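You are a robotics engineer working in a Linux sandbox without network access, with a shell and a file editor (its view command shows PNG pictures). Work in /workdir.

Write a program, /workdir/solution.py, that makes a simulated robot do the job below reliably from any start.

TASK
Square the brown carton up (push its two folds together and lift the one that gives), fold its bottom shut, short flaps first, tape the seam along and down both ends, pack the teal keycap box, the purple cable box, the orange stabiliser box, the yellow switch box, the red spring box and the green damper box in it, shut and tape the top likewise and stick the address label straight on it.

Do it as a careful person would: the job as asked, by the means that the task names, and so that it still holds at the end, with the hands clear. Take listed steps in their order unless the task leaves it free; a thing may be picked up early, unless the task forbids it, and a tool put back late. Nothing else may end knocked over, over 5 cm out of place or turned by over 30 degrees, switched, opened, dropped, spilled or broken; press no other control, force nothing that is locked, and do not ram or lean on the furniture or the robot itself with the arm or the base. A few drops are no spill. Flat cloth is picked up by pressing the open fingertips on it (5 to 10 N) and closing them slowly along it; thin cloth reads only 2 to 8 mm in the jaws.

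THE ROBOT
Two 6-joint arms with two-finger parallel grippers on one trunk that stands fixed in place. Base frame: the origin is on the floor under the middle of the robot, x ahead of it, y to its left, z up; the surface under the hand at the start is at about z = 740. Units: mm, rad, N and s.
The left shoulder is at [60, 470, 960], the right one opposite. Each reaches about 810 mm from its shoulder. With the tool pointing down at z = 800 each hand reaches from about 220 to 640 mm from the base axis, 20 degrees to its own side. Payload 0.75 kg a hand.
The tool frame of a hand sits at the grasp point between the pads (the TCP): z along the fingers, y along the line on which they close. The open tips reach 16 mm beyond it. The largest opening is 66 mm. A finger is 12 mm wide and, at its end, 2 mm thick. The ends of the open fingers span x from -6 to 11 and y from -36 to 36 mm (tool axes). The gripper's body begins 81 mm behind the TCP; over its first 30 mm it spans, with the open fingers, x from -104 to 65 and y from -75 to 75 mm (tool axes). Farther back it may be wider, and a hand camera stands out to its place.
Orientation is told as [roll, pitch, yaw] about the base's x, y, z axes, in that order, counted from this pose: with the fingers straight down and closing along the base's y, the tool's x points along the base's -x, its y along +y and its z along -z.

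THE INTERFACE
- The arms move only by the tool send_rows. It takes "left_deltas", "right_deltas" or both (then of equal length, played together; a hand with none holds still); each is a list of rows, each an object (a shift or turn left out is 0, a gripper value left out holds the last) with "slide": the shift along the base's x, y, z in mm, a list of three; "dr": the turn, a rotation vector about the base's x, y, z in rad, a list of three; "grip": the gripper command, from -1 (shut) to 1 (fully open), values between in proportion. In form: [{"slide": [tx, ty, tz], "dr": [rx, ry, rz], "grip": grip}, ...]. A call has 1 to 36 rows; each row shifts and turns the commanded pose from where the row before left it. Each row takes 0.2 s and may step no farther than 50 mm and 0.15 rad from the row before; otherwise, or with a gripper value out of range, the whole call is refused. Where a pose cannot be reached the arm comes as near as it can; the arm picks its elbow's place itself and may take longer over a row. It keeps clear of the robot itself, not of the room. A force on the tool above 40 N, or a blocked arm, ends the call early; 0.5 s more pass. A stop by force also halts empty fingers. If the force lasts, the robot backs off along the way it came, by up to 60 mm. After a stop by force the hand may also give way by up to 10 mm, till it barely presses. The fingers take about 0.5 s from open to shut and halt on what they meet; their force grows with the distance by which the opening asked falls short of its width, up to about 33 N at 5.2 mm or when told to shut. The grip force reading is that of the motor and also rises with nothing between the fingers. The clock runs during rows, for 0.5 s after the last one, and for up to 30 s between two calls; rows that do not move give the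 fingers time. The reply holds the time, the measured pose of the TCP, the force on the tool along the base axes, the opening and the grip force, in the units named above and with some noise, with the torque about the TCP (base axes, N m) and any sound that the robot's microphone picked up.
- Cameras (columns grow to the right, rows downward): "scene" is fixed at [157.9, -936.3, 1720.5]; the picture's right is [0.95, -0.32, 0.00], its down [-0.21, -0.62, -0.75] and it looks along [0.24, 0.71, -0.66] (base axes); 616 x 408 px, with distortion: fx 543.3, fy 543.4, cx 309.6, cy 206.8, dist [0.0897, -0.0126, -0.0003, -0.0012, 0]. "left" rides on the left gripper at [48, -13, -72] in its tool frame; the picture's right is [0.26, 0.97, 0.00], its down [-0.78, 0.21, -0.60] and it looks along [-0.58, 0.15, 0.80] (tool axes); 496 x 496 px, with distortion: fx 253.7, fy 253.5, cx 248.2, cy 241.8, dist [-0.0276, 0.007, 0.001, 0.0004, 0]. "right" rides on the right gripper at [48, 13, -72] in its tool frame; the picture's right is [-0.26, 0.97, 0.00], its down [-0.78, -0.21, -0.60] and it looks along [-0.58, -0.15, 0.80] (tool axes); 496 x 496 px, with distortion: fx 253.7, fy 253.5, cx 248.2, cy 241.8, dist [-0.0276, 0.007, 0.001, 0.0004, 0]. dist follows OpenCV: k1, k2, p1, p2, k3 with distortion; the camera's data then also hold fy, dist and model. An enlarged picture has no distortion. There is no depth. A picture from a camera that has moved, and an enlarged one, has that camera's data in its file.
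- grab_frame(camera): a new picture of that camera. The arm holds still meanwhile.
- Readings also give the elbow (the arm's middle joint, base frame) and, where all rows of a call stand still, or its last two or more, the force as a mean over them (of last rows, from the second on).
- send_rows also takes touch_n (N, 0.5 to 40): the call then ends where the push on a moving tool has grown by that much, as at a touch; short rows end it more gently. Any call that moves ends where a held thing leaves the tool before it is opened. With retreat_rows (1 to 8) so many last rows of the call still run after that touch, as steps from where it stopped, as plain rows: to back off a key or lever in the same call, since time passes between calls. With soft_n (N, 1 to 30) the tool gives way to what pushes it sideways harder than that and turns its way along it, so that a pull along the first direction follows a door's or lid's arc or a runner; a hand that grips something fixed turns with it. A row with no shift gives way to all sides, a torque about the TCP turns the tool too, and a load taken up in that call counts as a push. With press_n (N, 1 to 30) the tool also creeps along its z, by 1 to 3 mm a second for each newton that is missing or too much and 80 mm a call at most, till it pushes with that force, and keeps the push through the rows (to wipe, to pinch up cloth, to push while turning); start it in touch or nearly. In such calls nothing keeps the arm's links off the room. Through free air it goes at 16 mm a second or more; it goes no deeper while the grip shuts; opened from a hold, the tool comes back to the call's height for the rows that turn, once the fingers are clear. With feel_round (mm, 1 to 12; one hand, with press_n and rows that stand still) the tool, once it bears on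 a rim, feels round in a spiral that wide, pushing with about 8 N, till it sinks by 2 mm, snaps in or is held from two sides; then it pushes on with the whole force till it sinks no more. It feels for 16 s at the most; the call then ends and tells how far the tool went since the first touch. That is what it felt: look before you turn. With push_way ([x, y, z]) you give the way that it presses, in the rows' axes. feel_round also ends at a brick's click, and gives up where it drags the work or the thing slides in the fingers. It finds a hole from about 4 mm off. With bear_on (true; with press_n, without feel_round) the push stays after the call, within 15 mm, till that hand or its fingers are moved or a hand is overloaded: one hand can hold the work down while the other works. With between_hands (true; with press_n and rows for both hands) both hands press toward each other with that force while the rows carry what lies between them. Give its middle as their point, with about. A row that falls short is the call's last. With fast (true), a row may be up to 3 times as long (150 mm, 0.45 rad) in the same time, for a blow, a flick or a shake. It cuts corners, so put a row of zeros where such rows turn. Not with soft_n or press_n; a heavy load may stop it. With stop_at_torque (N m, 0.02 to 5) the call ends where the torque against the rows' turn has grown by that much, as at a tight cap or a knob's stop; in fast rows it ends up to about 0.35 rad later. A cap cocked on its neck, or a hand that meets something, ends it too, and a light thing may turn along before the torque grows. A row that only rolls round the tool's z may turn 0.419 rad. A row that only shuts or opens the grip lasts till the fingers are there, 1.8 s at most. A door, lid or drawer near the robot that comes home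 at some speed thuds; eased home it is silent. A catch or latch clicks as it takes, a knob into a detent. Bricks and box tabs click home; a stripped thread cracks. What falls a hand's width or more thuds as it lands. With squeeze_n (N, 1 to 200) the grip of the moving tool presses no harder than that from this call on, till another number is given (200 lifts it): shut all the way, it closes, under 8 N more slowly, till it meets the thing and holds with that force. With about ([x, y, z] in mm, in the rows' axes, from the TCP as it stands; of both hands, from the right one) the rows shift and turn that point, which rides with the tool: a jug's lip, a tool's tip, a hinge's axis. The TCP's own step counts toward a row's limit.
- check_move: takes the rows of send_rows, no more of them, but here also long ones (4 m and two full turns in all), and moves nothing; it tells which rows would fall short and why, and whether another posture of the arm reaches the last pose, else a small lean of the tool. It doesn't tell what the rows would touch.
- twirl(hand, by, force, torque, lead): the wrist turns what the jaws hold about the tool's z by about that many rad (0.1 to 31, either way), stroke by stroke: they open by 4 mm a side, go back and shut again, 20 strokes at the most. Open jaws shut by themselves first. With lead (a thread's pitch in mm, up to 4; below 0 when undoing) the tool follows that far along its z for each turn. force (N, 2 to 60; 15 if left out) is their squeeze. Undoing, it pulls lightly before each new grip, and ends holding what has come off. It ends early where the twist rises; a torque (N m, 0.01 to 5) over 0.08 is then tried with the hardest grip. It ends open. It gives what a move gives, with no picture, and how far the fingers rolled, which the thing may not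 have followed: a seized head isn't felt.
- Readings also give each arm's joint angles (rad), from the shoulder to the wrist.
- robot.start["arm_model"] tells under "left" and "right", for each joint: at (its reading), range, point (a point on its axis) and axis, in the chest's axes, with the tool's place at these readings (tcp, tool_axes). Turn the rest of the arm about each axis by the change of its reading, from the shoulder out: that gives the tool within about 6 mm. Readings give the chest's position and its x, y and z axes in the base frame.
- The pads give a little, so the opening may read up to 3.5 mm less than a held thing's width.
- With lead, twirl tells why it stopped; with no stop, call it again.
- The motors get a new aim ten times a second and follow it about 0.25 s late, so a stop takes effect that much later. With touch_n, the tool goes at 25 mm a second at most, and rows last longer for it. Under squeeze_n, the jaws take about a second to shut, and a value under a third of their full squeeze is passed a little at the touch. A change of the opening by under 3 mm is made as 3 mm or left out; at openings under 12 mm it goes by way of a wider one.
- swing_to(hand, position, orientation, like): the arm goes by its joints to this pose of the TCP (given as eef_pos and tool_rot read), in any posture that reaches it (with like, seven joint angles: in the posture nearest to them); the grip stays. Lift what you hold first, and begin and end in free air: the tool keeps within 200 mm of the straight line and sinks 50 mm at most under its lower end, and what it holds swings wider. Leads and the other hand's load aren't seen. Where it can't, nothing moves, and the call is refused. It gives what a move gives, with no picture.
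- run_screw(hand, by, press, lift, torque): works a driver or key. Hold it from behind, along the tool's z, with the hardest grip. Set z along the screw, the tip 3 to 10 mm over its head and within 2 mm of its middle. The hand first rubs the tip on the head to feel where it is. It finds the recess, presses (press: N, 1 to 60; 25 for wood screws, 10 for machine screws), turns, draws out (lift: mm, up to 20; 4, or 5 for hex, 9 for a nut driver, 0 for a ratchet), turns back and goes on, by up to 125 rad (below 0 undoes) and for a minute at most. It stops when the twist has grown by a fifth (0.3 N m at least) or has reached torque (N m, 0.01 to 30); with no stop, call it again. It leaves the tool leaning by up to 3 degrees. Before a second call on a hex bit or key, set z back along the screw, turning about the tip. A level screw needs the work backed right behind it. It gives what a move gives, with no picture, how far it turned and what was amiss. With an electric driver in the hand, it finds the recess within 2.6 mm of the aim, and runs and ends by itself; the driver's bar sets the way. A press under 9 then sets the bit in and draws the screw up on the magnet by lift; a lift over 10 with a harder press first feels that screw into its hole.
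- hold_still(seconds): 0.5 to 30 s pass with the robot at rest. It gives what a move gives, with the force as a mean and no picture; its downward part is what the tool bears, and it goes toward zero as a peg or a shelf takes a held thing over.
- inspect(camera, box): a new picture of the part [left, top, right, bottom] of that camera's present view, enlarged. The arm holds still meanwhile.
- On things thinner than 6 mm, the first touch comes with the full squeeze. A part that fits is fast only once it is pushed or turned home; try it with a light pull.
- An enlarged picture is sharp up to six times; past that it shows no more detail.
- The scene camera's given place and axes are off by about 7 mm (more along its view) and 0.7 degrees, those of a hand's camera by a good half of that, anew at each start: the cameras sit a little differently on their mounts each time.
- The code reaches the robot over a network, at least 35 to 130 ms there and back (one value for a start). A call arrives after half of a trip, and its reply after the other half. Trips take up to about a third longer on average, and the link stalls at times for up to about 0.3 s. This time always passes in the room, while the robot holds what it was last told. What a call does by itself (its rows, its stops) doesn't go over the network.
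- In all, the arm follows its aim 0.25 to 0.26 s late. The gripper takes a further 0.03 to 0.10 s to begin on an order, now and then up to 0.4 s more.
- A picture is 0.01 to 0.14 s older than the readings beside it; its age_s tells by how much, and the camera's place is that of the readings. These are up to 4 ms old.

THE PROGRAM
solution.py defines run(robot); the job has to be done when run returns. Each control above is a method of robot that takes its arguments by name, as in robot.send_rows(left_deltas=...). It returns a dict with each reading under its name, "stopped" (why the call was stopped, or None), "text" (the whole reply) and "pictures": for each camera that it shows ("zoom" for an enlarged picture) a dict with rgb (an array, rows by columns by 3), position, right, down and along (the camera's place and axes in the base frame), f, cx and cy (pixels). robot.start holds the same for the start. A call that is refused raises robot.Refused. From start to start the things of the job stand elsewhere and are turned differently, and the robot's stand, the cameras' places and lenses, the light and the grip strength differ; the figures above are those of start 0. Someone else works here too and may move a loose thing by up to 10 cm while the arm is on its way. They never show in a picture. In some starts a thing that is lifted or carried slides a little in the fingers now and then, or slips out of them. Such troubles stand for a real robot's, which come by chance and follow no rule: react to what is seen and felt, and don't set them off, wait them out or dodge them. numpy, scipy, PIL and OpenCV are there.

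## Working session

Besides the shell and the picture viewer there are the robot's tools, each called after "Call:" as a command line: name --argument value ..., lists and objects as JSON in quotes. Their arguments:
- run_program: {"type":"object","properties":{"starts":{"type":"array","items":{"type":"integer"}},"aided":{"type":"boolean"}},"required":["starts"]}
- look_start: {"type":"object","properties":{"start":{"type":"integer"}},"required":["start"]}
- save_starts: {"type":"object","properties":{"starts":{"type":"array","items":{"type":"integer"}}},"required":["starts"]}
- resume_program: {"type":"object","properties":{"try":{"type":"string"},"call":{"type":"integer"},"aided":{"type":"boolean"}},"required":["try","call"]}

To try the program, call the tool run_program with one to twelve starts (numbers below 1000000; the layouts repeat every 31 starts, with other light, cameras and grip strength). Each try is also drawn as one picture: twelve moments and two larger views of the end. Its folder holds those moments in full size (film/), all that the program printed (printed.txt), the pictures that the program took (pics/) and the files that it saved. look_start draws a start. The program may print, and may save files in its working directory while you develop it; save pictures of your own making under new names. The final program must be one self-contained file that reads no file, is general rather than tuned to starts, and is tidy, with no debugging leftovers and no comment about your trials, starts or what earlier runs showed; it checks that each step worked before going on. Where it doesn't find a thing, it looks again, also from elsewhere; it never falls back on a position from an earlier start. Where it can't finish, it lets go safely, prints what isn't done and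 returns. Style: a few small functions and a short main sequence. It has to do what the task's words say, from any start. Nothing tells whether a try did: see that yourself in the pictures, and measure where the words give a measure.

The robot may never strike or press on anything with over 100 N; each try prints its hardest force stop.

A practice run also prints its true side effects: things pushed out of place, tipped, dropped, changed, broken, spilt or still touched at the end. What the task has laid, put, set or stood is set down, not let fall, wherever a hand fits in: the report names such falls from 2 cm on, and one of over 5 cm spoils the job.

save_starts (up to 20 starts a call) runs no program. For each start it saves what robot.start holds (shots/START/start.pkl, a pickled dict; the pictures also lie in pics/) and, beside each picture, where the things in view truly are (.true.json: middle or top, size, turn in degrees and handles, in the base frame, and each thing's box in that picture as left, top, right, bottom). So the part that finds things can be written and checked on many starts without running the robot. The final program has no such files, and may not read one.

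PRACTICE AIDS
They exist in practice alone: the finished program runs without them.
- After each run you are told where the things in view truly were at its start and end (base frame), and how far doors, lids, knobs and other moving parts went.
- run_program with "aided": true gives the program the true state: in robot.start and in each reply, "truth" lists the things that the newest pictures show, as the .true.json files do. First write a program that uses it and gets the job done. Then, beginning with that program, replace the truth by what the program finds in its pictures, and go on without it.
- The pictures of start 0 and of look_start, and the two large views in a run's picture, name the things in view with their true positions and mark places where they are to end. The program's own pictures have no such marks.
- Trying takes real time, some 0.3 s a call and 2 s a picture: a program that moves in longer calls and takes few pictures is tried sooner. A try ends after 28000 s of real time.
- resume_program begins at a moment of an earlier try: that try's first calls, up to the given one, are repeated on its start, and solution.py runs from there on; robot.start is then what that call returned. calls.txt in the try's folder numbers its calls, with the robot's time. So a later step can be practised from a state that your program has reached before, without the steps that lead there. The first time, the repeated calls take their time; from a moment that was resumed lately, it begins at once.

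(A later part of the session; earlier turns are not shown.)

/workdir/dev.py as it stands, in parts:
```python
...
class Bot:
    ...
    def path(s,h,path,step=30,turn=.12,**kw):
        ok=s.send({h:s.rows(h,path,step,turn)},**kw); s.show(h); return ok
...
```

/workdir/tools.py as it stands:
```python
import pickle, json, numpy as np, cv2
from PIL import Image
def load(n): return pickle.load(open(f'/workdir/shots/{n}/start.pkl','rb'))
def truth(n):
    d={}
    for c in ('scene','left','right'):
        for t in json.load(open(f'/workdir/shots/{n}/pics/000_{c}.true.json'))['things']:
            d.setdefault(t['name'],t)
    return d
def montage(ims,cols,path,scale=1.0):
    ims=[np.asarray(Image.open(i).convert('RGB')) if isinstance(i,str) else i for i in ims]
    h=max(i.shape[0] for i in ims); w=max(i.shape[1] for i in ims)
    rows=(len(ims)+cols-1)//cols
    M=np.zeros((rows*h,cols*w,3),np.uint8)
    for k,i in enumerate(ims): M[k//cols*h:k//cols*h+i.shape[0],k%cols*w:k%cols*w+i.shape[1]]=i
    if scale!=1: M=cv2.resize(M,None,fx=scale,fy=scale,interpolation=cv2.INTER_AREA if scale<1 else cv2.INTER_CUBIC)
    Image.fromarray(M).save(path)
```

```bash
cd /workdir; python3 - <<'E'
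import tools,pickle
for k,t in tools.truth(2).items(): print({a:b for a,b in t.items() if a!='box'})
E
cat runs/065_start12/printed.txt | head; ls runs/065_start12 runs/065_start12/pics; cat runs/065_start12/calls.txt | head -20; python3 - <<'E'
import sys; sys.path.insert(0,'/workdir')
import tools,pickle
d=pickle.load(open('/workdir/runs/065_start2/data.pkl','rb'))
tools.montage([s['pic']['rgb'] for s in d['shots'][14:]]+[s['pic']['rgb'] for s in pickle.load(open('/workdir/runs/065_start12/data.pkl','rb'))['shots'][14:]],3,'/workdir/tmp/m.png',1)
E
```

```text
{'name': 'brown carton', 'centre': [376.0, 165.0, 742.0], 'size': [230.0, 96.0, 4.0], 'yaw': -85.0, 'tilt': 0, 'foot_top_z': [740.0, 743.0]}
{'name': 'teal keycap box', 'centre': [328.0, 344.0, 758.0], 'size': [90.0, 45.0, 36.0], 'yaw': 179.0, 'tilt': 0, 'foot_top_z': [740.0, 776.0]}
{'name': 'brown carton inside', 'top': [334.0, 161.0, 823.0], 'size': [218.0, 148.0], 'yaw': -85.0}
{'name': 'purple cable box', 'centre': [608.0, 115.0, 758.0], 'size': [90.0, 45.0, 36.0], 'yaw': -82.0, 'tilt': 0, 'foot_top_z': [740.0, 776.0]}
{'name': 'orange stabiliser box', 'centre': [638.0, 228.0, 758.0], 'size': [90.0, 45.0, 36.0], 'yaw': 23.0, 'tilt': 0, 'foot_top_z': [740.0, 776.0]}
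{'name': 'yellow switch box', 'centre': [320.0, 410.0, 758.0], 'size': [55.0, 45.0, 36.0], 'yaw': 163.0, 'tilt': 0, 'foot_top_z': [740.0, 776.0]}
{'name': 'red spring box', 'centre': [523.0, 438.0, 758.0], 'size': [55.0, 45.0, 36.0], 'yaw': -42.0, 'tilt': 0, 'foot_top_z': [740.0, 776.0]}
{'name': 'green damper box', 'centre': [616.0, 514.0, 758.0], 'size': [55.0, 45.0, 36.0], 'yaw': 168.0, 'tilt': 0, 'foot_top_z': [740.0, 776.0]}
{'name': 'address label', 'centre': [511.0, -350.0, 815.0], 'size': [76.0, 114.0, 0.0], 'yaw': -90.0, 'tilt': 0, 'foot_top_z': [814.0, 816.0]}
{'name': 'brown carton back bottom flap', 'centre': [300.0, -2.0, 751.0], 'handles': [[271.0, -42.0, 751.0]], 'moves': 'turns', 'axis': [0.08, -1.0, 0.0], 'pivot': [340.0, 2.0, 751.0], 'now': 0.0, 'shut_open': [90.0, 0.0]}
{'name': 'brown carton back wall', 'centre': [388.0, 5.0, 751.0], 'moves': 'turns', 'axis': [-1.0, -0.08, 0.0], 'pivot': [398.0, -109.0, 749.0], 'now': 178.0, 'shut_open': [90.0, 0.0]}
{'name': 'brown carton front bottom flap', 'centre': [287.0, 158.0, 742.0], 'handles': [[252.0, 192.0, 742.0]], 'moves': 'turns', 'axis': [-0.08, 1.0, 0.0], 'pivot': [328.0, 161.0, 742.0], 'now': 0.0, 'shut_open': [90.0, 0.0]}
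{'name': 'brown carton back top flap', 'centre': [477.0, 13.0, 751.0], 'handles': [[509.0, 15.0, 751.0]], 'moves': 'turns', 'axis': [-0.08, 1.0, 0.0], 'pivot': [436.0, 9.0, 751.0], 'now': 0.0, 'shut_open': [90.0, 0.0]}
{'name': 'brown carton left bottom flap', 'centre': [288.0, 193.0, 748.0], 'handles': [[258.0, 165.0, 749.0]], 'moves': 'turns', 'axis': [0.08, -1.0, 0.03], 'pivot': [329.0, 196.0, 748.0], 'now': 0.0, 'shut_open': [90.0, 0.0]}
{'name': 'brown carton left wall', 'centre': [373.0, 200.0, 748.0], 'moves': 'turns', 'axis': [-1.0, -0.08, 0.0], 'pivot': [379.0, 120.0, 749.0], 'now': 2.0, 'shut_open': [90.0, 0.0]}
{'name': 'blue tape gun', 'centre': [445.0, -221.0, 769.0], 'size': [307.0, 125.0, 58.0], 'yaw': 10.0, 'tilt': 0, 'foot_top_z': [740.0, 798.0], 'handles': [[356.0, -254.0, 769.0]]}
['stopped', 'text', 'taken', 'truth', 'pictures']
runs/065_start12:
calls.txt
data.pkl
film
film.png
pics
printed.txt
solution.py

runs/065_start12/pics:
000_left.json
000_left.png
000_right.json
000_right.png
000_scene.json
000_scene.png
002_left.json
002_left.png
003_right.json
003_right.png
006_left.json
006_left.png
007_right.json
007_right.png
009_left.json
009_left.png
010_right.json
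010_right.png
013_left.json
013_left.png
014_right.json
014_right.png
016_left.json
016_left.png
017_right.json
017_right.png
020_left.json
020_left.png
021_right.json
021_right.png
023_left.json
023_left.png
024_right.json
024_right.png
025_scene.json
025_scene.png
027_right.json
027_right.png
030_right.json
030_right.png
031_scene.json
031_scene.png
1 3.0 s send_rows
2 3.1 s grab_frame
3 3.2 s grab_frame
4 5.8 s send_rows
5 5.9 s grab_frame
6 6.0 s grab_frame
7 8.7 s send_rows
8 8.7 s grab_frame
9 8.8 s grab_frame
10 12.5 s send_rows
11 12.6 s grab_frame
12 12.6 s grab_frame
13 16.7 s send_rows
14 16.8 s grab_frame
15 16.9 s grab_frame
16 19.4 s send_rows
17 19.4 s grab_frame
18 19.6 s grab_frame
19 24.0 s send_rows
20 24.1 s grab_frame
```

View /workdir/tmp/m.png

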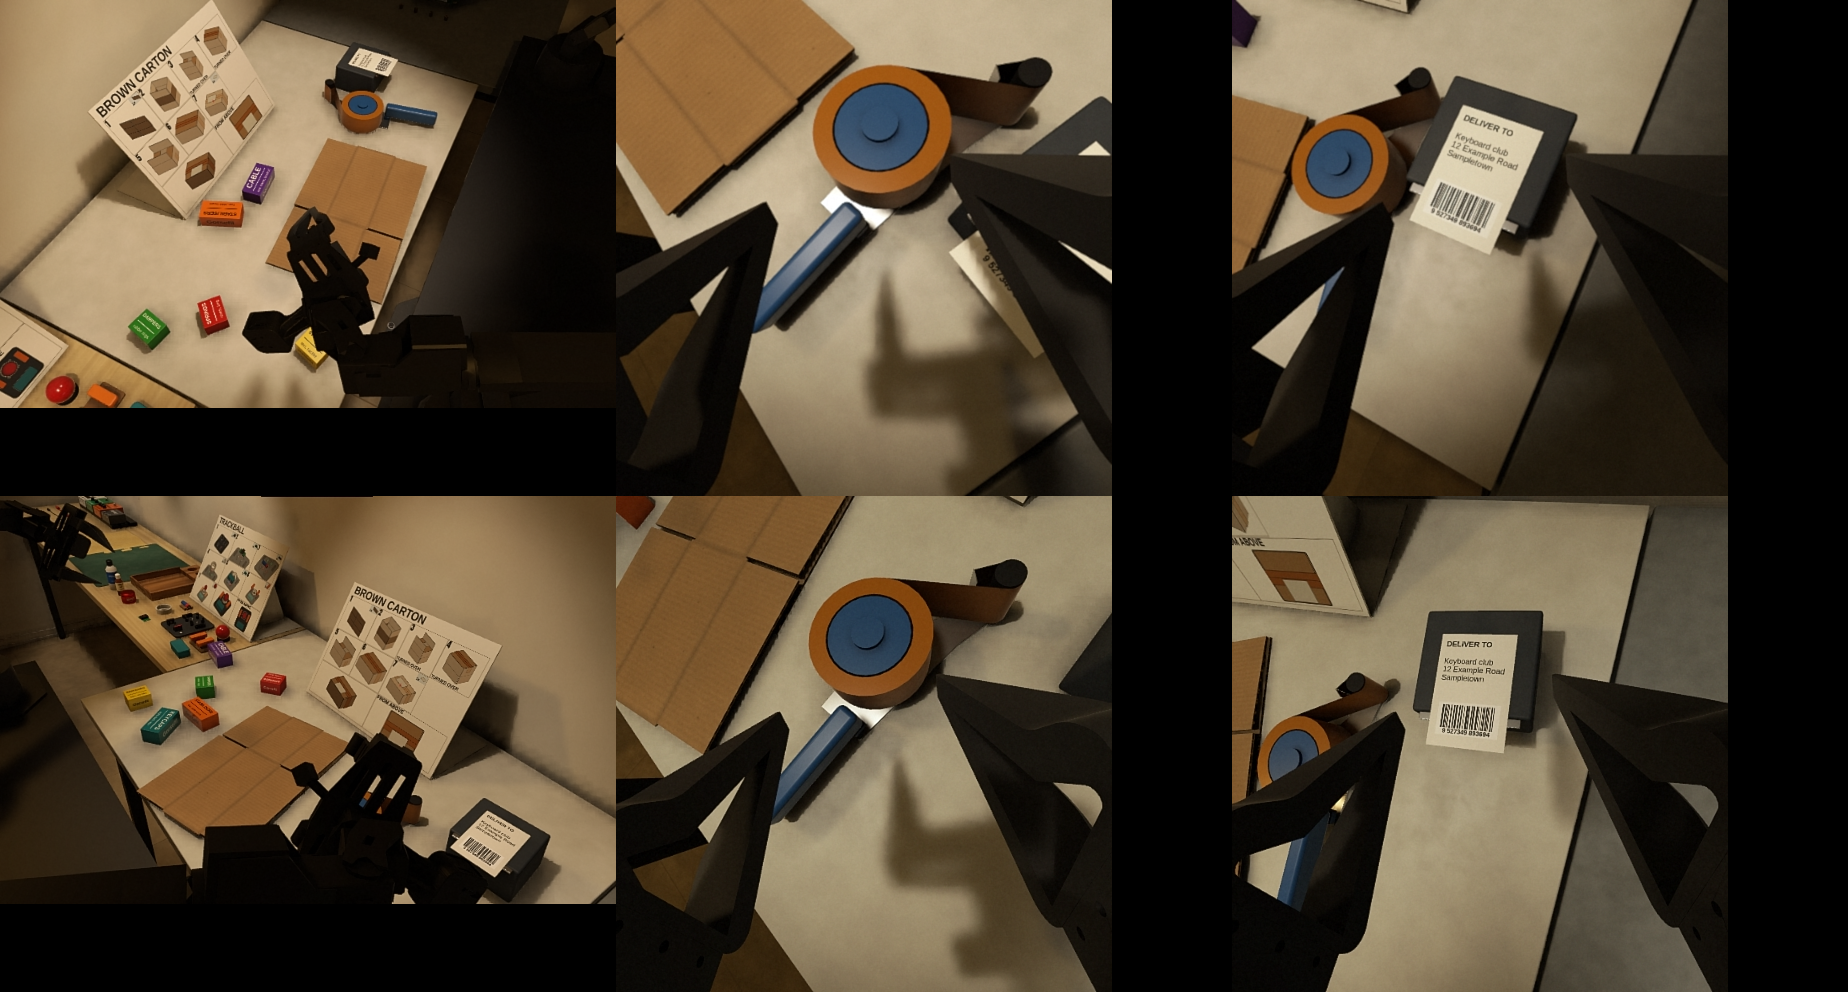

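```bash
cd /workdir; for r in runs/0[345]*_start0; do echo $r $(grep -o "Dev(robot[^)]*)" $r/solution.py | head -1) $(head -1 $r/printed.txt | cut -c1-60); done; for r in 048 049 050; do echo "--- $r"; cat runs/${r}_start0/solution.py; cut -c1-170 runs/${r}_start0/printed.txt; done
```

```text
runs/030_start0 Dev(robot,'016') resumed at 30.7 30.7
runs/031_start0 Dev(robot,'030') resumed at 65.0 65.0
runs/032_start0 Dev(robot,'016') resumed at 30.7 30.7
runs/033_start0 Dev(robot,'016') resumed at 30.7 30.7
runs/034_start0 Dev(robot,'033') resumed at 71.8 82.6
runs/035_start0 Dev(robot,'033') resumed at 71.8 82.6
runs/036_start0 Dev(robot)
runs/037_start0 Dev(robot,'033') resumed at 71.8 82.6
runs/038_start0 Dev(robot,'037') resumed at 113.7 114.0
runs/039_start0 Dev(robot,'037') resumed at 113.7 114.0
runs/040_start0 Dev(robot,'039') resumed at 141.2 152.2
runs/041_start0 Dev(robot,'040') resumed at 172.0 172.1
runs/042_start0 Dev(robot,'041') resumed at 216.7 227.7
runs/043_start0 Dev(robot,'042') resumed at 243.2 243.4
runs/044_start0 Dev(robot,'040') resumed at 172.0 172.1
runs/045_start0 Dev(robot,'033') resumed at 71.8 82.6
runs/046_start0 Dev(robot,'045') resumed at 135.5 138.2
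runs/047_start0 Dev(robot,'045') resumed at 138.5 138.2
runs/048_start0 Dev(robot,'040') resumed at 172.0 172.1
runs/049_start0 Dev(robot,'048') resumed at 197.3 197.3
runs/050_start0 Dev(robot,'044') resumed at 246.8 247.1
runs/051_start0 Dev(robot,'050') resumed at 255.7 255.9
runs/052_start0 Dev(robot,'051') resumed at 303.2 303.4
runs/053_start0 Dev(robot,'052') resumed at 328.5 328.3
runs/054_start0 Dev(robot,'051') resumed at 303.2 303.4
runs/055_start0 Dev(robot,'054') resumed at 330.9 330.9
runs/056_start0 Dev(robot,'055') resumed at 369.4 369.6
runs/057_start0 Dev(robot,'056') resumed at 439.5 439.6
runs/058_start0 Dev(robot,'056') resumed at 439.5 439.6
runs/059_start0 Dev(robot,'051') resumed at 303.2 303.4
--- 048
import sys; sys.path.insert(0,'/workdir')
from dv import *
def run(robot):
    b=Dev(robot,'040'); L,R=b.arms; b.quiet=True
    K,th=seecarton(b); B=upright(b,K); Q=B[:3,:3]
    both=lambda f,step=12,**o: b.play({A:A.line(f(A),step) for A in (L,R)},**o)
    def S(A,f,off=-3,up=0):
        s=-A.sign; return tip_at(onflap(B,1,s,f,55,off)+up*UP,Q@pointing(-90*s,np.interp(-f,[0,90],[55,75]),-90*s))
    for A in (L,R): b.travel(A,[S(A,0,-30,70),S(A,0,-30)]+[S(A,f) for f in range(0,-70,-15)],grip=-1)
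    both(lambda A:[S(A,0,-30)]+[S(A,f) for f in (0,-20,-40,-66)])
    both(lambda A:[S(A,-30,-3,0),S(A,-10,-15,70)],20); seecarton(b)
    def T(A,f,off=6,up=0):
        s=A.sign; return tip_at(onflap(B,0,s,f,42,off,0)+up*UP,Q@(pointing(50,66,0) if s>0 else pointing(-20,72,180)))
    def G(A,f,off=6,r=66,up=0):
        s=-A.sign; return tip_at(onflap(B,1,s,f,r,off)+up*UP,Q@pointing(-90*s,np.interp(f,[-30,30,90],[20,25,30]),0))
    for top in (146,153,160):
        K,th=seecarton(b,show=False); B=upright(b,K); Q=B[:3,:3]; b.obstacles['carton']=(K,vec(130,118,115))
        for A in (L,R): b.travel(A,[T(A,75,6,110)]+[T(A,f) for f in range(75,170,15)],grip=-1)
        both(lambda A:[T(A,f) for f in np.linspace(75,top,6)]); b.wait(12); seecarton(b)
        both(lambda A:[T(A,f) for f in (135,110,90)]+[T(A,75,6,110)],20)
        K,th=seecarton(b); B=upright(b,K); Q=B[:3,:3]; b.obstacles['carton']=(K,vec(130,118,115))
        for A in (L,R): b.travel(A,[G(A,-25,50,58,30)]+[G(A,f) for f in range(-30,100,15)],grip=-1)
        both(lambda A:[G(A,f) for f in range(-25,26,10)]); b.show(L); b.show(R); seecarton(b)
        both(lambda A:[G(A,f) for f in (35,)],8); b.wait(2); b.show(L); b.show(R); seecarton(b)
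        if abs(L.force[1])<16: break
        both(lambda A:[G(A,0),G(A,0,50)],12)
        for A in (L,R): b.travel(A,[S(A,0,-30,70),S(A,0,-30)]+[S(A,f) for f in range(0,-70,-15)],grip=-1)
        both(lambda A:[S(A,0,-30)]+[S(A,f) for f in (0,-20,-40,-66)])
        both(lambda A:[S(A,-30,-3,0),S(A,-10,-15,70)],20)
resumed at 172.0 172.1
    K [432. -17. 869.] top [-0. -0. -1.] left az 174 th 87 e0.6 bb=0 fb=0 lb=73 rb=75
    K [431. -20. 869.] top [-0. -0. -1.] left az 174 th 88 e0.5 bb=-24 fb=-24 ft=1 lb=73 rb=75
Traceback (most recent call last):
  File "solution.py", line 18, in run
    for A in (L,R): b.travel(A,[T(A,75,6,110)]+[T(A,f) for f in range(75,170,15)],grip=-1)
                    ~~~~~~~~^^^^^^^^^^^^^^^^^^^^^^^^^^^^^^^^^^^^^^^^^^^^^^^^^^^^^^^^^^^^^^
  File "/workdir/core.py", line 308, in travel
    number, q = arm.best(*ways)
                ~~~~~~~~^^^^^^^
  File "/workdir/core.py", line 219, in best
    raise Failed(f"the {self.side} arm cannot reach {np.round(ways[0][-1][:3, 3])}")
core.Failed: the right arm cannot reach [526. -34. 890.]
--- 049
import sys; sys.path.insert(0,'/workdir')
from dv import *
def run(robot):
    b=Dev(robot,'048'); L,R=b.arms; b.quiet=True
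    K,th=seecarton(b); B=upright(b,K); Q=B[:3,:3]
    both=lambda f,step=12,**o: b.play({A:A.line(f(A),step) for A in (L,R)},**o)
    def S(A,f,off=-3,up=0):
        s=-A.sign; return tip_at(onflap(B,1,s,f,55,off)+up*UP,Q@pointing(-90*s,np.interp(-f,[0,90],[55,75]),-90*s))
    def T(A,f,off=6,up=0):
        s=A.sign; return tip_at(onflap(B,0,s,f,42,off,0)+up*UP,Q@(pointing(50,63,0) if s>0 else pointing(-20,72,180)))
    def G(A,f,off=6,r=66,up=0):
        s=-A.sign; return tip_at(onflap(B,1,s,f,r,off)+up*UP,Q@pointing(-90*s,np.interp(f,[-30,30,90],[20,25,30]),0))
    for top in (146,153,160):
        K,th=seecarton(b,show=False); B=upright(b,K); Q=B[:3,:3]; b.obstacles['carton']=(K,vec(130,118,115))
        for A in (L,R): b.travel(A,[T(A,75,6,85)]+[T(A,f) for f in range(75,170,15)],grip=-1)
        both(lambda A:[T(A,f) for f in np.linspace(75,top,6)]); b.wait(12); seecarton(b)
        both(lambda A:[T(A,f) for f in (135,110,90)]+[T(A,75,6,85)],20)
        K,th=seecarton(b); B=upright(b,K); Q=B[:3,:3]; b.obstacles['carton']=(K,vec(130,118,115))
        for A in (L,R): b.travel(A,[G(A,-25,50,58,30)]+[G(A,f) for f in range(-30,100,15)],grip=-1)
        both(lambda A:[G(A,f) for f in range(-25,26,10)]); b.show(L); b.show(R); seecarton(b)
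        both(lambda A:[G(A,f) for f in (35,)],8); b.wait(2); b.show(L); b.show(R); seecarton(b)
        if abs(L.force[1])<16: break
        both(lambda A:[G(A,0),G(A,0,50)],12)
        for A in (L,R): b.travel(A,[S(A,0,-30,70),S(A,0,-30)]+[S(A,f) for f in range(0,-70,-15)],grip=-1)
        both(lambda A:[S(A,0,-30)]+[S(A,f) for f in (0,-20,-40,-66)])
        both(lambda A:[S(A,-30,-3,0),S(A,-10,-15,70)],20)
resumed at 197.3 197.3
    K [431. -20. 869.] top [-0. -0. -1.] left az 174 th 88 e0.5 bb=-24 fb=-24 ft=1 lb=73 rb=75
    K [432. -17. 869.] top [ 0.  0. -1.] left az 174 th 87 e0.5 lb=132 lt=0 rb=129 rt=0
    K [431. -18. 869.] top [-0. -0. -1.] left az 174 th 88 e0.6 bb=-24 fb=-24 lb=80 lt=0 rb=77
t237.6 l tip [451.  47. 986.] err [13.  8.  7.] F [-4. 13.  5.] gap 0.0
t237.6 r tip [432. -82. 979.] err [ 7. -6. -1.] F [ -9. -16.   2.] gap 0.0
    K [433. -10. 869.] top [ 0. -0. -1.] left az 170 th 90 e0.5 bb=14 fb=12 ft=0 lb=80 rb=78
t239.2 l tip [460.  46. 987.] err [24. 17. 13.] F [-3. 22.  8.] gap 0.0
t239.2 r tip [439. -79. 976.] err [ 13. -15.   2.] F [-10. -26.   5.] gap 0.0
    K [433.  -7. 869.] top [-0. -0. -1.] left az 171 th 90 e0.7 bb=16 fb=16 ft=-1 lb=81 rb=80
    K [432. -11. 869.] top [-0.  0. -1.] left az 171 th 90 e0.5 lb=135 lt=0 rb=135 rt=0
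    K [432. -13. 869.] top [ 0.  0. -1.] left az 171 th 90 e0.5 bb=-17 fb=-25 lb=82 rb=81 rt=0
t309.5 l tip [446.  48. 982.] err [5. 4. 2.] F [-6.  8.  2.] gap 0.0
t309.5 r tip [424. -72. 980.] err [ 1. -2.  0.] F [-6. -8.  1.] gap 0.0
    K [428.  -3. 870.] top [ 0.    0.01 -1.  ] left az 168 th 90 e0.5 bb=19 fb=15 lb=82 rb=81
t311.0 l tip [452.  44. 981.] err [13. 11.  6.] F [-5. 14.  4.] gap 0.0
t311.0 r tip [431. -67. 978.] err [ 6. -8.  3.] F [ -8. -14.   3.] gap 0.0
    K [428.  -3. 869.] top [-0. -0. -1.] left az 168 th 90 e0.6 bb=23 fb=23 ft=2 lb=83 rb=83
--- 050
import sys; sys.path.insert(0,'/workdir')
from dv import *
def run(robot):
    b=Dev(robot,'044'); L,R=b.arms; b.quiet=True
    K,th=seecarton(b); B=upright(b,K); Q=B[:3,:3]
    v=vec(-42,-30,0)
    b.play({A:A.line([(shifted(A.true(A.goal),v),-9*UP)],10) for A in (L,R)}); b.mem['K']=shifted(K,v)
    K,th=seecarton(b); B=upright(b,K); Q=B[:3,:3]; b.show(L); b.show(R)
    hold=lambda x,y,f=8: (tip_at(apply(B,[x,y,53]),Q@pointing(-90,25,0)),-f*UP)
    b.go(L,hold(-35,25,5),step=8); b.go(L,hold(-35,-14,5),hold(-35,-14,9),step=8); b.show(L)
    b.go(R,shifted(R.true(R.goal),[0,-40,50]),free=True); seecarton(b); b.around(K[:3,3]+40*UP,130)
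    G=frame(about(UP,10),[495,-271,769]); b.mem['G']=G
    Tg=G@frame(pointing(0,56,180),[-42,-17,0]); back=frame(p=[0,0,-70])
    b.travel(R,[Tg@back,Tg],grip=1); b.settle(R,Tg@back); b.go(R,Tg,step=10); b.show(R); b.around([440,-290,790],110); print(b.grip(R,-1))
    H=inverse(Tg)@G@frame(p=GUN_C); R.point=H[:3,3]; R.centre=apply(inverse(Tg)@G,[20,0,0]); R.weight=4.4
    b.go(R,shifted(Tg,[0,0,120]),step=10); b.show(R)
    b.around([480,-280,890],130)
    if not fake(b):
        t=b.thing('blue tape gun'); print(t); G2=gunpose(t,(R.true()@H)[:3,:3]); H2=inverse(R.true())@G2
        print(H[:3,3],H2[:3,3],np.degrees(turn_of(H2[:3,:3]@H[:3,:3].T))); H=H2
    b.mem['H']=H; b.save()
    az=np.degrees(np.arctan2(Q[1,0],Q[0,0]))+180
    T=lambda x,z,a: frame(gun_axes(az,a),apply(B,[x,0,z]))@inverse(H)
    way=[T(142,85,35),T(142,40,18),T(140,0,5),T(130,0,5),T(130,50,22),T(115,65,40),T(-115,65,45),T(-130,50,50),T(-130,0,50),T(-130,0,25)]
    for w in way: print(w[:3,3].round(),np.linalg.norm(w[:3,3]-200*w[:3,2]-R.shoulder).round(),[np.degrees(q).round() for q in R.postures(w)])
    n,q=R.best(way); print(np.degrees(q).round(), np.degrees(R.q).round())
    for s in R.line(way,300,np.r_[q,0,0,0])[::4]: print(np.degrees(s[:6]).round())
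resumed at 246.8 247.1
    K [450. -24. 869.] top [-0. -0. -1.] left az 169 th 90 e0.5 bb=84 fb=90 ft=5 lb=90 rb=101
    K [448. -38. 868.] top [ 0.    0.01 -1.  ] left az 169 th 90 e0.6 bb=90 fb=85 ft=13 lb=90 rb=100
t249.5 l tip [400. -35. 917.] err [ 3.  2. -4.] F [ 7. -3.  1.] gap 0.0
t249.5 r tip [395. -92. 928.] err [3. 1. 7.] F [5. 2. 9.] gap 0.0
t253.9 l tip [414. -40. 917.] err [ 4.  5. -4.] F [-6. 11.  9.] gap 0.0
    K [460. -29. 869.] top [-0. -0. -1.] left az 169 th 88 e0.5 bb=87 fb=47 lb=89 lt=0 rb=100
t265.2 r tip [ 466. -294.  756.] err [-1. -0. -1.] F [-4. -3.  5.] gap 66.0
21.8
t269.9 r tip [ 467. -295.  876.] err [-0. -2. -1.] F [  2.  -0. -10.] gap 21.6
{'name': 'blue tape gun', 'centre': [504.0, -266.0, 882.0], 'size': [307.0, 125.0, 58.0], 'yaw': 9.0, 'tilt': 17, 'foot_top_z': [808.0, 956.0], 'handles': [[418.0, -297.0
[152.13  33.5  102.61] [138.67  29.28 134.67] [ -6.84 -14.58  -5.03]
[ 503.  -38. 1128.] 532.0 [array([ 46.,  19.,  68.,  -6.,  36., -36.]), array([ 46.,  19.,  68., 174., -36., 144.])]
[ 557.  -48. 1101.] 580.0 [array([ 37.,  34.,  45.,  14.,  56., -44.]), array([  37.,   34.,   45., -166.,  -56.,  136.])]
[ 599.  -56. 1063.] 616.0 []
[ 589.  -54. 1063.] 609.0 []
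[ 532.  -43. 1108.] 561.0 [array([ 40.,  27.,  55.,   9.,  49., -42.]), array([  40.,   27.,   55., -171.,  -49.,  138.])]
[ 462.  -30. 1099.] 490.0 [array([ 51.,  14.,  83., -25.,  26., -19.]), array([ 51.,  14.,  83., 155., -26., 161.])]
[ 222.   16. 1090.] 440.0 [array([ 87.,   6.,  98., -66.,  49.,  32.]), array([  87.,    6.,   98.,  114.,  -49., -148.])]
[ 195.   21. 1064.] 428.0 [array([ 92.,   9., 101., -75.,  53.,  41.]), array([  92.,    9.,  101.,  105.,  -53., -139.])]
[ 195.   21. 1014.] 409.0 [array([ 92.,  13., 106., -82.,  51.,  52.]), array([  92.,   13.,  106.,   98.,  -51., -128.])]
[ 267.    7. 1055.] 438.0 [array([ 74.,   5.,  99., -38.,  35.,  17.]), array([  74.,    5.,   99.,  142.,  -35., -163.])]
Traceback (most recent call last):
  File "solution.py", line 26, in run
    n,q=R.best(way); print(np.degrees(q).round(), np.degrees(R.q).round())
        ~~~~~~^^^^^
  File "/workdir/core.py", line 219, in best
    raise Failed(f"the {self.side} arm cannot reach {np.round(ways[0][-1][:3, 3])}")
core.Failed: the right arm cannot reach [ 267.    7. 1055.]
```

```bash
cd /workdir; for r in 044 045 046 047; do echo "--- $r"; [ $r = 046 -o $r = 047 ] && cat runs/${r}_start0/solution.py; cut -c1-150 runs/${r}_start0/printed.txt; done; echo; cut -c1-140 runs/033_start0/printed.txt; echo; cut -c1-140 runs/062_start0/printed.txt
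```

```text
--- 044
resumed at 172.0 172.1
    K [432. -17. 869.] top [-0. -0. -1.] left az 174 th 87 e0.6 bb=0 fb=0 lb=73 rb=75
    K [430. -21. 869.] top [-0. -0. -1.] left az 174 th 88 e0.6 bb=-49 fb=-47 ft=3 lb=73 rb=75
    K [430. -19. 869.] top [-0. -0. -1.] left az 174 th 88 e0.6 bb=-22 fb=-21 ft=1 lb=73 rb=75
    K [430. -19. 869.] top [-0. -0. -1.] left az 174 th 88 e0.6 bb=-22 fb=-21 ft=1 lb=73 rb=75
t198.3 l tip [348.   7. 904.] err [15.  1. 28.] F [13. -4. 13.] gap 0.0
t198.3 r tip [524. -38. 879.] err [-3.  7.  3.] F [-13.  -9.   2.] gap 0.0
    K [434. -39. 868.] top [ 0.   -0.01 -1.  ] left az 179 th 89 e0.5 bb=-53 lb=103 rb=143 rt=0
    K [434. -39. 868.] top [ 0.   -0.01 -1.  ] left az 179 th 89 e0.6 bb=-53 lb=104 rb=145 rt=0
    K [439. -41. 869.] top [ 0. -0. -1.] left az 178 th 88 e0.5 bb=-29 fb=-21 lb=73 rb=94 rt=0
    K [439. -41. 869.] top [ 0. -0. -1.] left az 178 th 88 e0.5 bb=-29 fb=-21 lb=73 rb=94 rt=0
t215.7 l tip [343. -24. 894.] err [13. -1. 21.] F [ 12. -10.   8.] gap 0.0
t215.7 r tip [540. -50. 873.] err [-8.  8.  0.] F [-16.  -8.   2.] gap 0.0
    K [436. -35. 869.] top [-0. -0. -1.] left az 179 th 89 e0.5 lb=135 lt=0 rb=166 rt=0
    K [436. -35. 869.] top [ 0.  0. -1.] left az 179 th 89 e0.6 lb=138 lt=0 rb=166 rt=0
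    K [437. -35. 869.] top [ 0.  0. -1.] left az 176 th 88 e0.6 bb=-29 fb=-21 lb=82 rb=101 rt=0
    K [437. -35. 869.] top [ 0.  0. -1.] left az 176 th 88 e0.6 bb=-29 fb=-21 lb=82 rb=101 rt=0
t242.1 l tip [447.  38. 975.] err [6. 3. 0.] F [-7. 10.  2.] gap 0.0
t242.1 r tip [ 434. -108.  975.] err [ 2. -2. -0.] F [-7. -8.  1.] gap 0.0
    K [444. -29. 879.] top [ 0.02  0.14 -0.99] left az 172 th 89 e0.6 bb=0 bt=1 fb=18 lb=83 rb=101
t244.0 l tip [449.  22. 968.] err [9. 6. 0.] F [-8. 14.  1.] gap 0.0
t244.0 r tip [439. -92. 969.] err [ 6. -5.  1.] F [ -7. -11.   3.] gap 0.0
    K [447. -24. 872.] top [ 0.01  0.04 -1.  ] left az 171 th 89 e0.6 bb=28 fb=22 ft=4 lb=83 rb=101
t246.8 l tip [443.  -6. 922.] err [4. 2. 1.] F [1. 0. 7.] gap 0.0
t246.8 r tip [439. -64. 928.] err [ 5. -1.  7.] F [ 4.  1. 12.] gap 0.0
    K [450. -24. 869.] top [-0. -0. -1.] left az 169 th 90 e0.5 bb=84 fb=90 ft=5 lb=90 rb=101
--- 045
resumed at 71.8 82.6
    K [438.  55. 824.] top [ 1.   -0.06  0.  ] left az 86 th 92 e0.5 bb=0 bt=0 rb=0 rt=0
2.4
    K [439. -19. 869.] top [ 0. -0. -1.] left az 151 th 89 e0.6 bb=-1 fb=0 lb=0 rb=0
    K [439. -19. 869.] top [-0. -0. -1.] left az 151 th 89 e0.8 bb=-49 bt=0 fb=-51 ft=1 lb=0 rb=0
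    K [441. -17. 869.] top [-0. -0. -1.] left az 151 th 88 e0.5 bb=-22 fb=-23 ft=1 lb=0 rb=0
t143.1 l tip [377.  23. 928.] err [-1. -1.  9.] F [-6.  8.  5.] gap 0.0
t143.1 r tip [518. -43. 922.] err [ 4. -4.  3.] F [-10. -11.  -0.] gap 0.0
    K [397. -28. 869.] top [ 0. -0. -1.] left az 174 th 40 e0.6 bb=-37 fb=-22 lb=9 rb=17 rt=0
t145.5 l tip [373.  35. 919.] err [22. -4. 46.] F [19. -8. 20.] gap 0.0
t145.5 r tip [537. -44. 904.] err [-3. 11. 31.] F [-15.  -8.  13.] gap 0.0
    K [397. -15. 869.] top [ 0.   -0.01 -1.  ] left az 176 th 40 e0.6 bb=-41 fb=-22 lb=13 rb=7 rt=-4
    K [357.  -6. 942.] top [-0.05  0.05 -1.  ] left az 178 th 73 e0.5 bb=-43 fb=-22 lb=0 rb=12
t170.2 l tip [ 339.   66. 1044.] err [-1.  1. -4.] F [-4.  6. -1.] gap 0.0
t170.2 r tip [ 334.  -76. 1047.] err [-0. -0. -1.] F [-4. -4. -0.] gap 0.0
    K [343.  51. 828.] top [-0.99  0.03 -0.12] left az -92 th 74 e0.6 bb=-21 bt=1 lb=0 lt=0 rb=11
t173.8 l tip [338.  22. 987.] err [ 0.  2. -7.] F [1. 0. 1.] gap 0.0
t173.8 r tip [334. -32. 987.] err [-2. -2. -7.] F [-1. -1.  2.] gap 0.0
    K [343.  51. 828.] top [-0.99  0.03 -0.12] left az -92 th 74 e0.6 bb=-21 bt=1 lb=0 lt=0 rb=11
--- 046
import sys; sys.path.insert(0,'/workdir')
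from dv import *
def run(robot):
    b=Dev(robot,'045'); L,R=b.arms; b.quiet=True
    both=lambda f,step=12,**o: b.play({A:A.line(f(A),step) for A in (L,R)},**o)
    B=b.mem['B']; Q=B[:3,:3]; seecarton(b)
    def T(A,f,off=6,up=0):
        s=A.sign; az,dip,roll=(90,75,30) if s>0 else (0,75,180)
        return tip_at(onflap(B,0,s,f,np.interp(f,[0,45,90],[62,55,40]),off,15 if s>0 else 5)+up*UP,Q@pointing(az,np.interp(f,[0,90,165],[dip-20,dip-8,dip]),roll))
    both(lambda A:[T(A,0,35)]); b.show(L); b.show(R); seecarton(b); b.around([430,-20,960],150)
    for f in (0,8,16,24,32,45):
        both(lambda A:[T(A,f)]); b.show(L); b.show(R); seecarton(b)
        if f in (0,16,32): b.around([430,-20,960],150)
resumed at 135.5 138.2
    K [440. -16. 869.] top [-0.  0. -1.] left az 151 th 88 e0.6 bb=-22 fb=-23 lb=0 lt=0 rb=0
   >> right hand out of reach, approached as far as the arm can: row 2 (row 2: the arm is stretched; short by 8.0 mm
t139.3 l tip [ 311.   62. 1009.] err [0. 0. 0.] F [ 0. -1.  2.] gap 0.0
t139.3 r tip [ 602.  -77. 1012.] err [0. 0. 0.] F [-10.  -5.  -2.] gap 0.0
    K [440. -16. 869.] top [-0.  0. -1.] left az 151 th 88 e0.6 bb=-22 fb=-23 lb=0 lt=0 rb=0
t141.8 l tip [336.  44. 978.] err [-1. -2.  3.] F [-4.  7. -1.] gap 0.0
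t141.8 r tip [558. -64. 990.] err [ 4. -2. 15.] F [14.  8.  3.] gap 0.0
    K [440. -16. 869.] top [-0.  0. -1.] left az 151 th 88 e0.6 bb=-22 fb=-23 lb=1 lt=0 rb=1
t143.3 l tip [341.  39. 976.] err [-3. -3.  2.] F [-6.  9. -2.] gap 0.0
t143.3 r tip [551. -63. 990.] err [ 4. -5. 16.] F [15.  8.  3.] gap 0.0
    K [441. -18. 869.] top [-0.  0. -1.] left az 151 th 88 e0.5 bb=-22 fb=-23 lb=6 lt=0 rb=7
t144.7 l tip [348.  35. 975.] err [-4. -3.  3.] F [-7.  9. -1.] gap 0.0
t144.7 r tip [545. -60. 988.] err [ 6. -6. 17.] F [11.  4.  0.] gap 0.0
    K [441. -18. 869.] top [-0.  0. -1.] left az 151 th 88 e0.6 bb=-22 fb=-23 lb=12 lt=0 rb=11
t146.1 l tip [354.  31. 972.] err [-5. -3.  3.] F [-8. 10.  0.] gap 0.0
t146.1 r tip [540. -58. 987.] err [ 7. -8. 18.] F [ 4. -0. -1.] gap 0.0
    K [441. -19. 869.] top [-0.  0. -1.] left az 151 th 87 e0.6 bb=-22 fb=-23 lb=18 lt=0 rb=17
t147.6 l tip [360.  28. 968.] err [-5. -3.  3.] F [-8.  8.  0.] gap 0.0
t147.6 r tip [533. -54. 982.] err [ 6. -7. 18.] F [-3. -6.  0.] gap 0.0
    K [441. -20. 869.] top [-0.  0. -1.] left az 151 th 87 e0.6 bb=-22 fb=-23 lb=25 lt=0 rb=23
t149.3 l tip [369.  23. 962.] err [-4. -4.  6.] F [-8.  8.  1.] gap 0.0
t149.3 r tip [525. -49. 968.] err [ 7. -7. 12.] F [4. 1. 6.] gap 0.0
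    K [441. -19. 869.] top [-0.  0. -1.] left az 151 th 87 e0.6 bb=-22 fb=-23 lb=36 lt=0 rb=36
--- 047
import sys; sys.path.insert(0,'/workdir')
from dv import *
def run(robot):
    b=Dev(robot,'045'); L,R=b.arms; b.quiet=True
    both=lambda f,step=12,**o: b.play({A:A.line(f(A),step) for A in (L,R)},**o)
    B=b.mem['B']; Q=B[:3,:3]; seecarton(b)
    def T(A,f,off=6,up=0):
        s=A.sign; az,dip,roll=(90,75,30) if s>0 else (0,75,180)
        return tip_at(onflap(B,0,s,f,np.interp(f,[0,45,90],[62,55,40]),off,15 if s>0 else 5)+up*UP,Q@pointing(az,np.interp(f,[0,90,165],[dip-20,dip-8,dip]),roll))
    b.show(L); b.show(R); print([len(A.line([T(A,0,35)],12)) for A in (L,R)],[len(A.line([T(A,0,35),T(A,0)],12)) for A in (L,R)])
    both(lambda A:[T(A,0,35),T(A,0),T(A,15)]); b.show(L); b.show(R); seecarton(b); b.around([430,-20,960],150)
    for f in (30,45,60):
        both(lambda A:[T(A,f)]); b.show(L); b.show(R); seecarton(b)
        b.around([430,-20,960],150)
resumed at 138.5 138.2
    K [440. -16. 869.] top [-0. -0. -1.] left az 151 th 88 e0.6 bb=-22 fb=-23 lb=0 rb=0
t138.2 l tip [ 310.   62. 1014.] err [-0. -1. -0.] F [-2.  6. -1.] gap 0.0
t138.2 r tip [ 585.  -78. 1015.] err [0. 0. 0.] F [-10.  -5.  -2.] gap 0.0
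[4, 4] [7, 7]
t141.2 l tip [347.  38. 971.] err [-4. -1. -1.] F [-8. 10. -2.] gap 0.0
t141.2 r tip [546. -62. 976.] err [ 5. -7.  4.] F [10.  3. -0.] gap 0.0
    K [440. -18. 869.] top [-0. -0. -1.] left az 150 th 85 e0.6 bb=-22 fb=-23 lb=12 rb=14
t142.8 l tip [360.  31. 964.] err [-3. -1. -2.] F [-6.  9. -2.] gap 0.0
t142.8 r tip [533. -53. 973.] err [ 5. -5.  7.] F [ 4. -1.  0.] gap 0.0
    K [420. -48. 869.] top [-0.  0. -1.] left az 169 th 60 e0.5 bb=-22 fb=-23 lb=6 rb=21
t144.5 l tip [370.  26. 958.] err [-3. -0.  2.] F [-7. 10.  0.] gap 0.0
t144.5 r tip [522. -47. 961.] err [ 4. -5.  5.] F [-3. -5.  3.] gap 0.0
    K [407. -42. 869.] top [ 0.  0. -1.] left az 173 th 55 e0.5 bb=-23 fb=-23 lb=3 rb=20
t146.1 l tip [374.  24. 947.] err [-4. -0.  4.] F [-6.  5.  4.] gap 0.0
t146.1 r tip [518. -43. 949.] err [ 5. -3.  6.] F [-3. -6.  1.] gap 0.0
    K [399. -36. 869.] top [-0. -0. -1.] left az 174 th 47 e0.6 bb=-29 fb=-23 lb=5 rb=19

resumed at 30.7 30.7
    K [429.  26. 787.] top [ 1.   -0.04 -0.  ] left az 88 th 33 e0.5 lb=0 lt=0 rb=0 rt=0
t39.2 r tip [ 413. -163.  860.] err [0. 0. 0.] F [-6. -5.  1.] gap 49.9
    K [429.  23. 784.] top [ 1.   -0.04 -0.  ] left az 88 th 30 e0.5 lb=0 lt=0 rb=0 rt=0
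t43.3 r tip [ 414. -130.  822.] err [-2.  1. -1.] F [-8. -6.  1.] gap 50.2
    K [429.  24. 786.] top [ 1.   -0.04 -0.  ] left az 88 th 32 e0.5 lb=0 lt=0 rb=0 rt=0
t45.5 r tip [ 417. -109.  861.] err [-0.  3.  3.] F [ 0. -1. -5.] gap 50.2
    K [431.  30. 806.] top [ 1.   -0.04 -0.  ] left az 88 th 52 e0.5 lb=0 lt=0 rb=0 rt=0
t47.7 r tip [421. -79. 884.] err [ 1.  1. -2.] F [-8. -9.  2.] gap 51.6
    K [434.  42. 818.] top [ 1.   -0.04 -0.  ] left az 88 th 67 e0.6 bb=0 lb=0 lt=0 rb=0 rt=0
t49.7 r tip [422. -42. 894.] err [1. 3. 1.] F [-6. -7.  7.] gap 51.1
    K [435.  58. 824.] top [ 1.   -0.06 -0.  ] left az 87 th 90 e0.5 bb=0 lb=0 lt=0 rb=0 rt=0
t51.2 r tip [422. -30. 893.] err [1. 3. 1.] F [-3. -5. 15.] gap 52.1
    K [435.  64. 824.] top [ 1.   -0.06  0.  ] left az 87 th 95 e0.6 bb=0 lb=0 lt=0 rb=0 rt=0
    K [435.  64. 823.] top [ 1.   -0.05  0.  ] left az 87 th 95 e0.6 bb=0 bt=0 fb=0 ft=0 rb=0 rt=0
t57.0 r tip [424.  -1. 886.] err [1. 4. 2.] F [-4. -3. 13.] gap 52.1
    K [436.  82. 820.] top [ 1.   -0.05  0.  ] left az 87 th 108 e0.6 bb=0 bt=0 fb=0 ft=0 rb=0 rt=0
t59.1 r tip [420.  22. 847.] err [ -4.  -1. -17.] F [-7. -8.  6.] gap 50.2
    K [434.  93. 800.] top [ 1.   -0.05 -0.  ] left az 87 th 135 e0.5 bb=0 fb=0 ft=0 rb=0 rt=0
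t61.3 r tip [430.  44. 846.] err [ 4.  2. 15.] F [ -8. -15.  21.] gap 49.9
    K [443. 113. 800.] top [ 1.   -0.06 -0.  ] left az 87 th 135 e0.5 bb=0 fb=0 ft=0 rb=0 rt=0
    K [438.  55. 824.] top [ 1.   -0.06  0.  ] left az 86 th 92 e0.5 bb=0 bt=0 rb=0 rt=0
    K [438.  55. 824.] top [ 1.   -0.06  0.  ] left az 86 th 92 e0.5 bb=0 bt=0 rb=0 rt=0

resumed at 303.2 303.4
    K [457. -45. 869.] top [ 0. -0. -1.] left az 151 th 88 e0.6 bb=90 fb=88 lb=90 rb=100
t 314.6 roller [145.  -0.  -6.] read [144.   1.   0.] goal [144.   1.   0.] lean 5.0 F [-10. -15. -10.]
   >> heard: rip
d 40
   >> heard: rip, rip
t 332.8 roller [89.  3. 73.] read [86.  3. 77.] goal [84. -0. 74.] lean 21.0 F [ 6. 18.  4.]
   >> heard: rip
t 334.6 roller [86.  7. 61.] read [84.  6. 65.] goal [84.  0. 63.] lean 21.0 F [ 3. 10. 16.]
   >> heard: rip, rip
t 337.8 roller [ 6. -2. 61.] read [ 4. -2. 65.] goal [-5.  0. 63.] lean 17.0 F [ 4. 11.  9.]
   >> heard: rip, rip, rip
t 356.5 roller [-102.   -0.   60.] read [-105.   -3.   59.] goal [-105.   -0.   63.] lean 46.0 F [  6. -11.  -2.]
t 360.2 roller [-137.    3.   40.] read [-134.   -2.   42.] goal [-136.    0.   42.] lean 55.0 F [-0.  0. -2.]
   >> heard: rip
d 24
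t 368.7 roller [-131.    7.   32.] read [-118.    4.   43.] goal [-104.    0.   42.] lean 49.0 F [-11.  13.  -2.]
   >> heard: rip
t 371.8 roller [-131.    9.  -28.] read [-112.    3.  -11.] goal [-100.    0.  -10.] lean 47.0 F [-6.  2. -0.]
t 374.9 roller [-147.    5.   -7.] read [-125.    8.    3.] goal [-106.   -0.  -10.] lean 22.0 F [-7.  2. -4.]
   >> heard: snap
    K [458. -45. 869.] top [-0. -0. -1.] left az 151 th 88 e0.6 bb=90 fb=90 lb=90 rb=100
```

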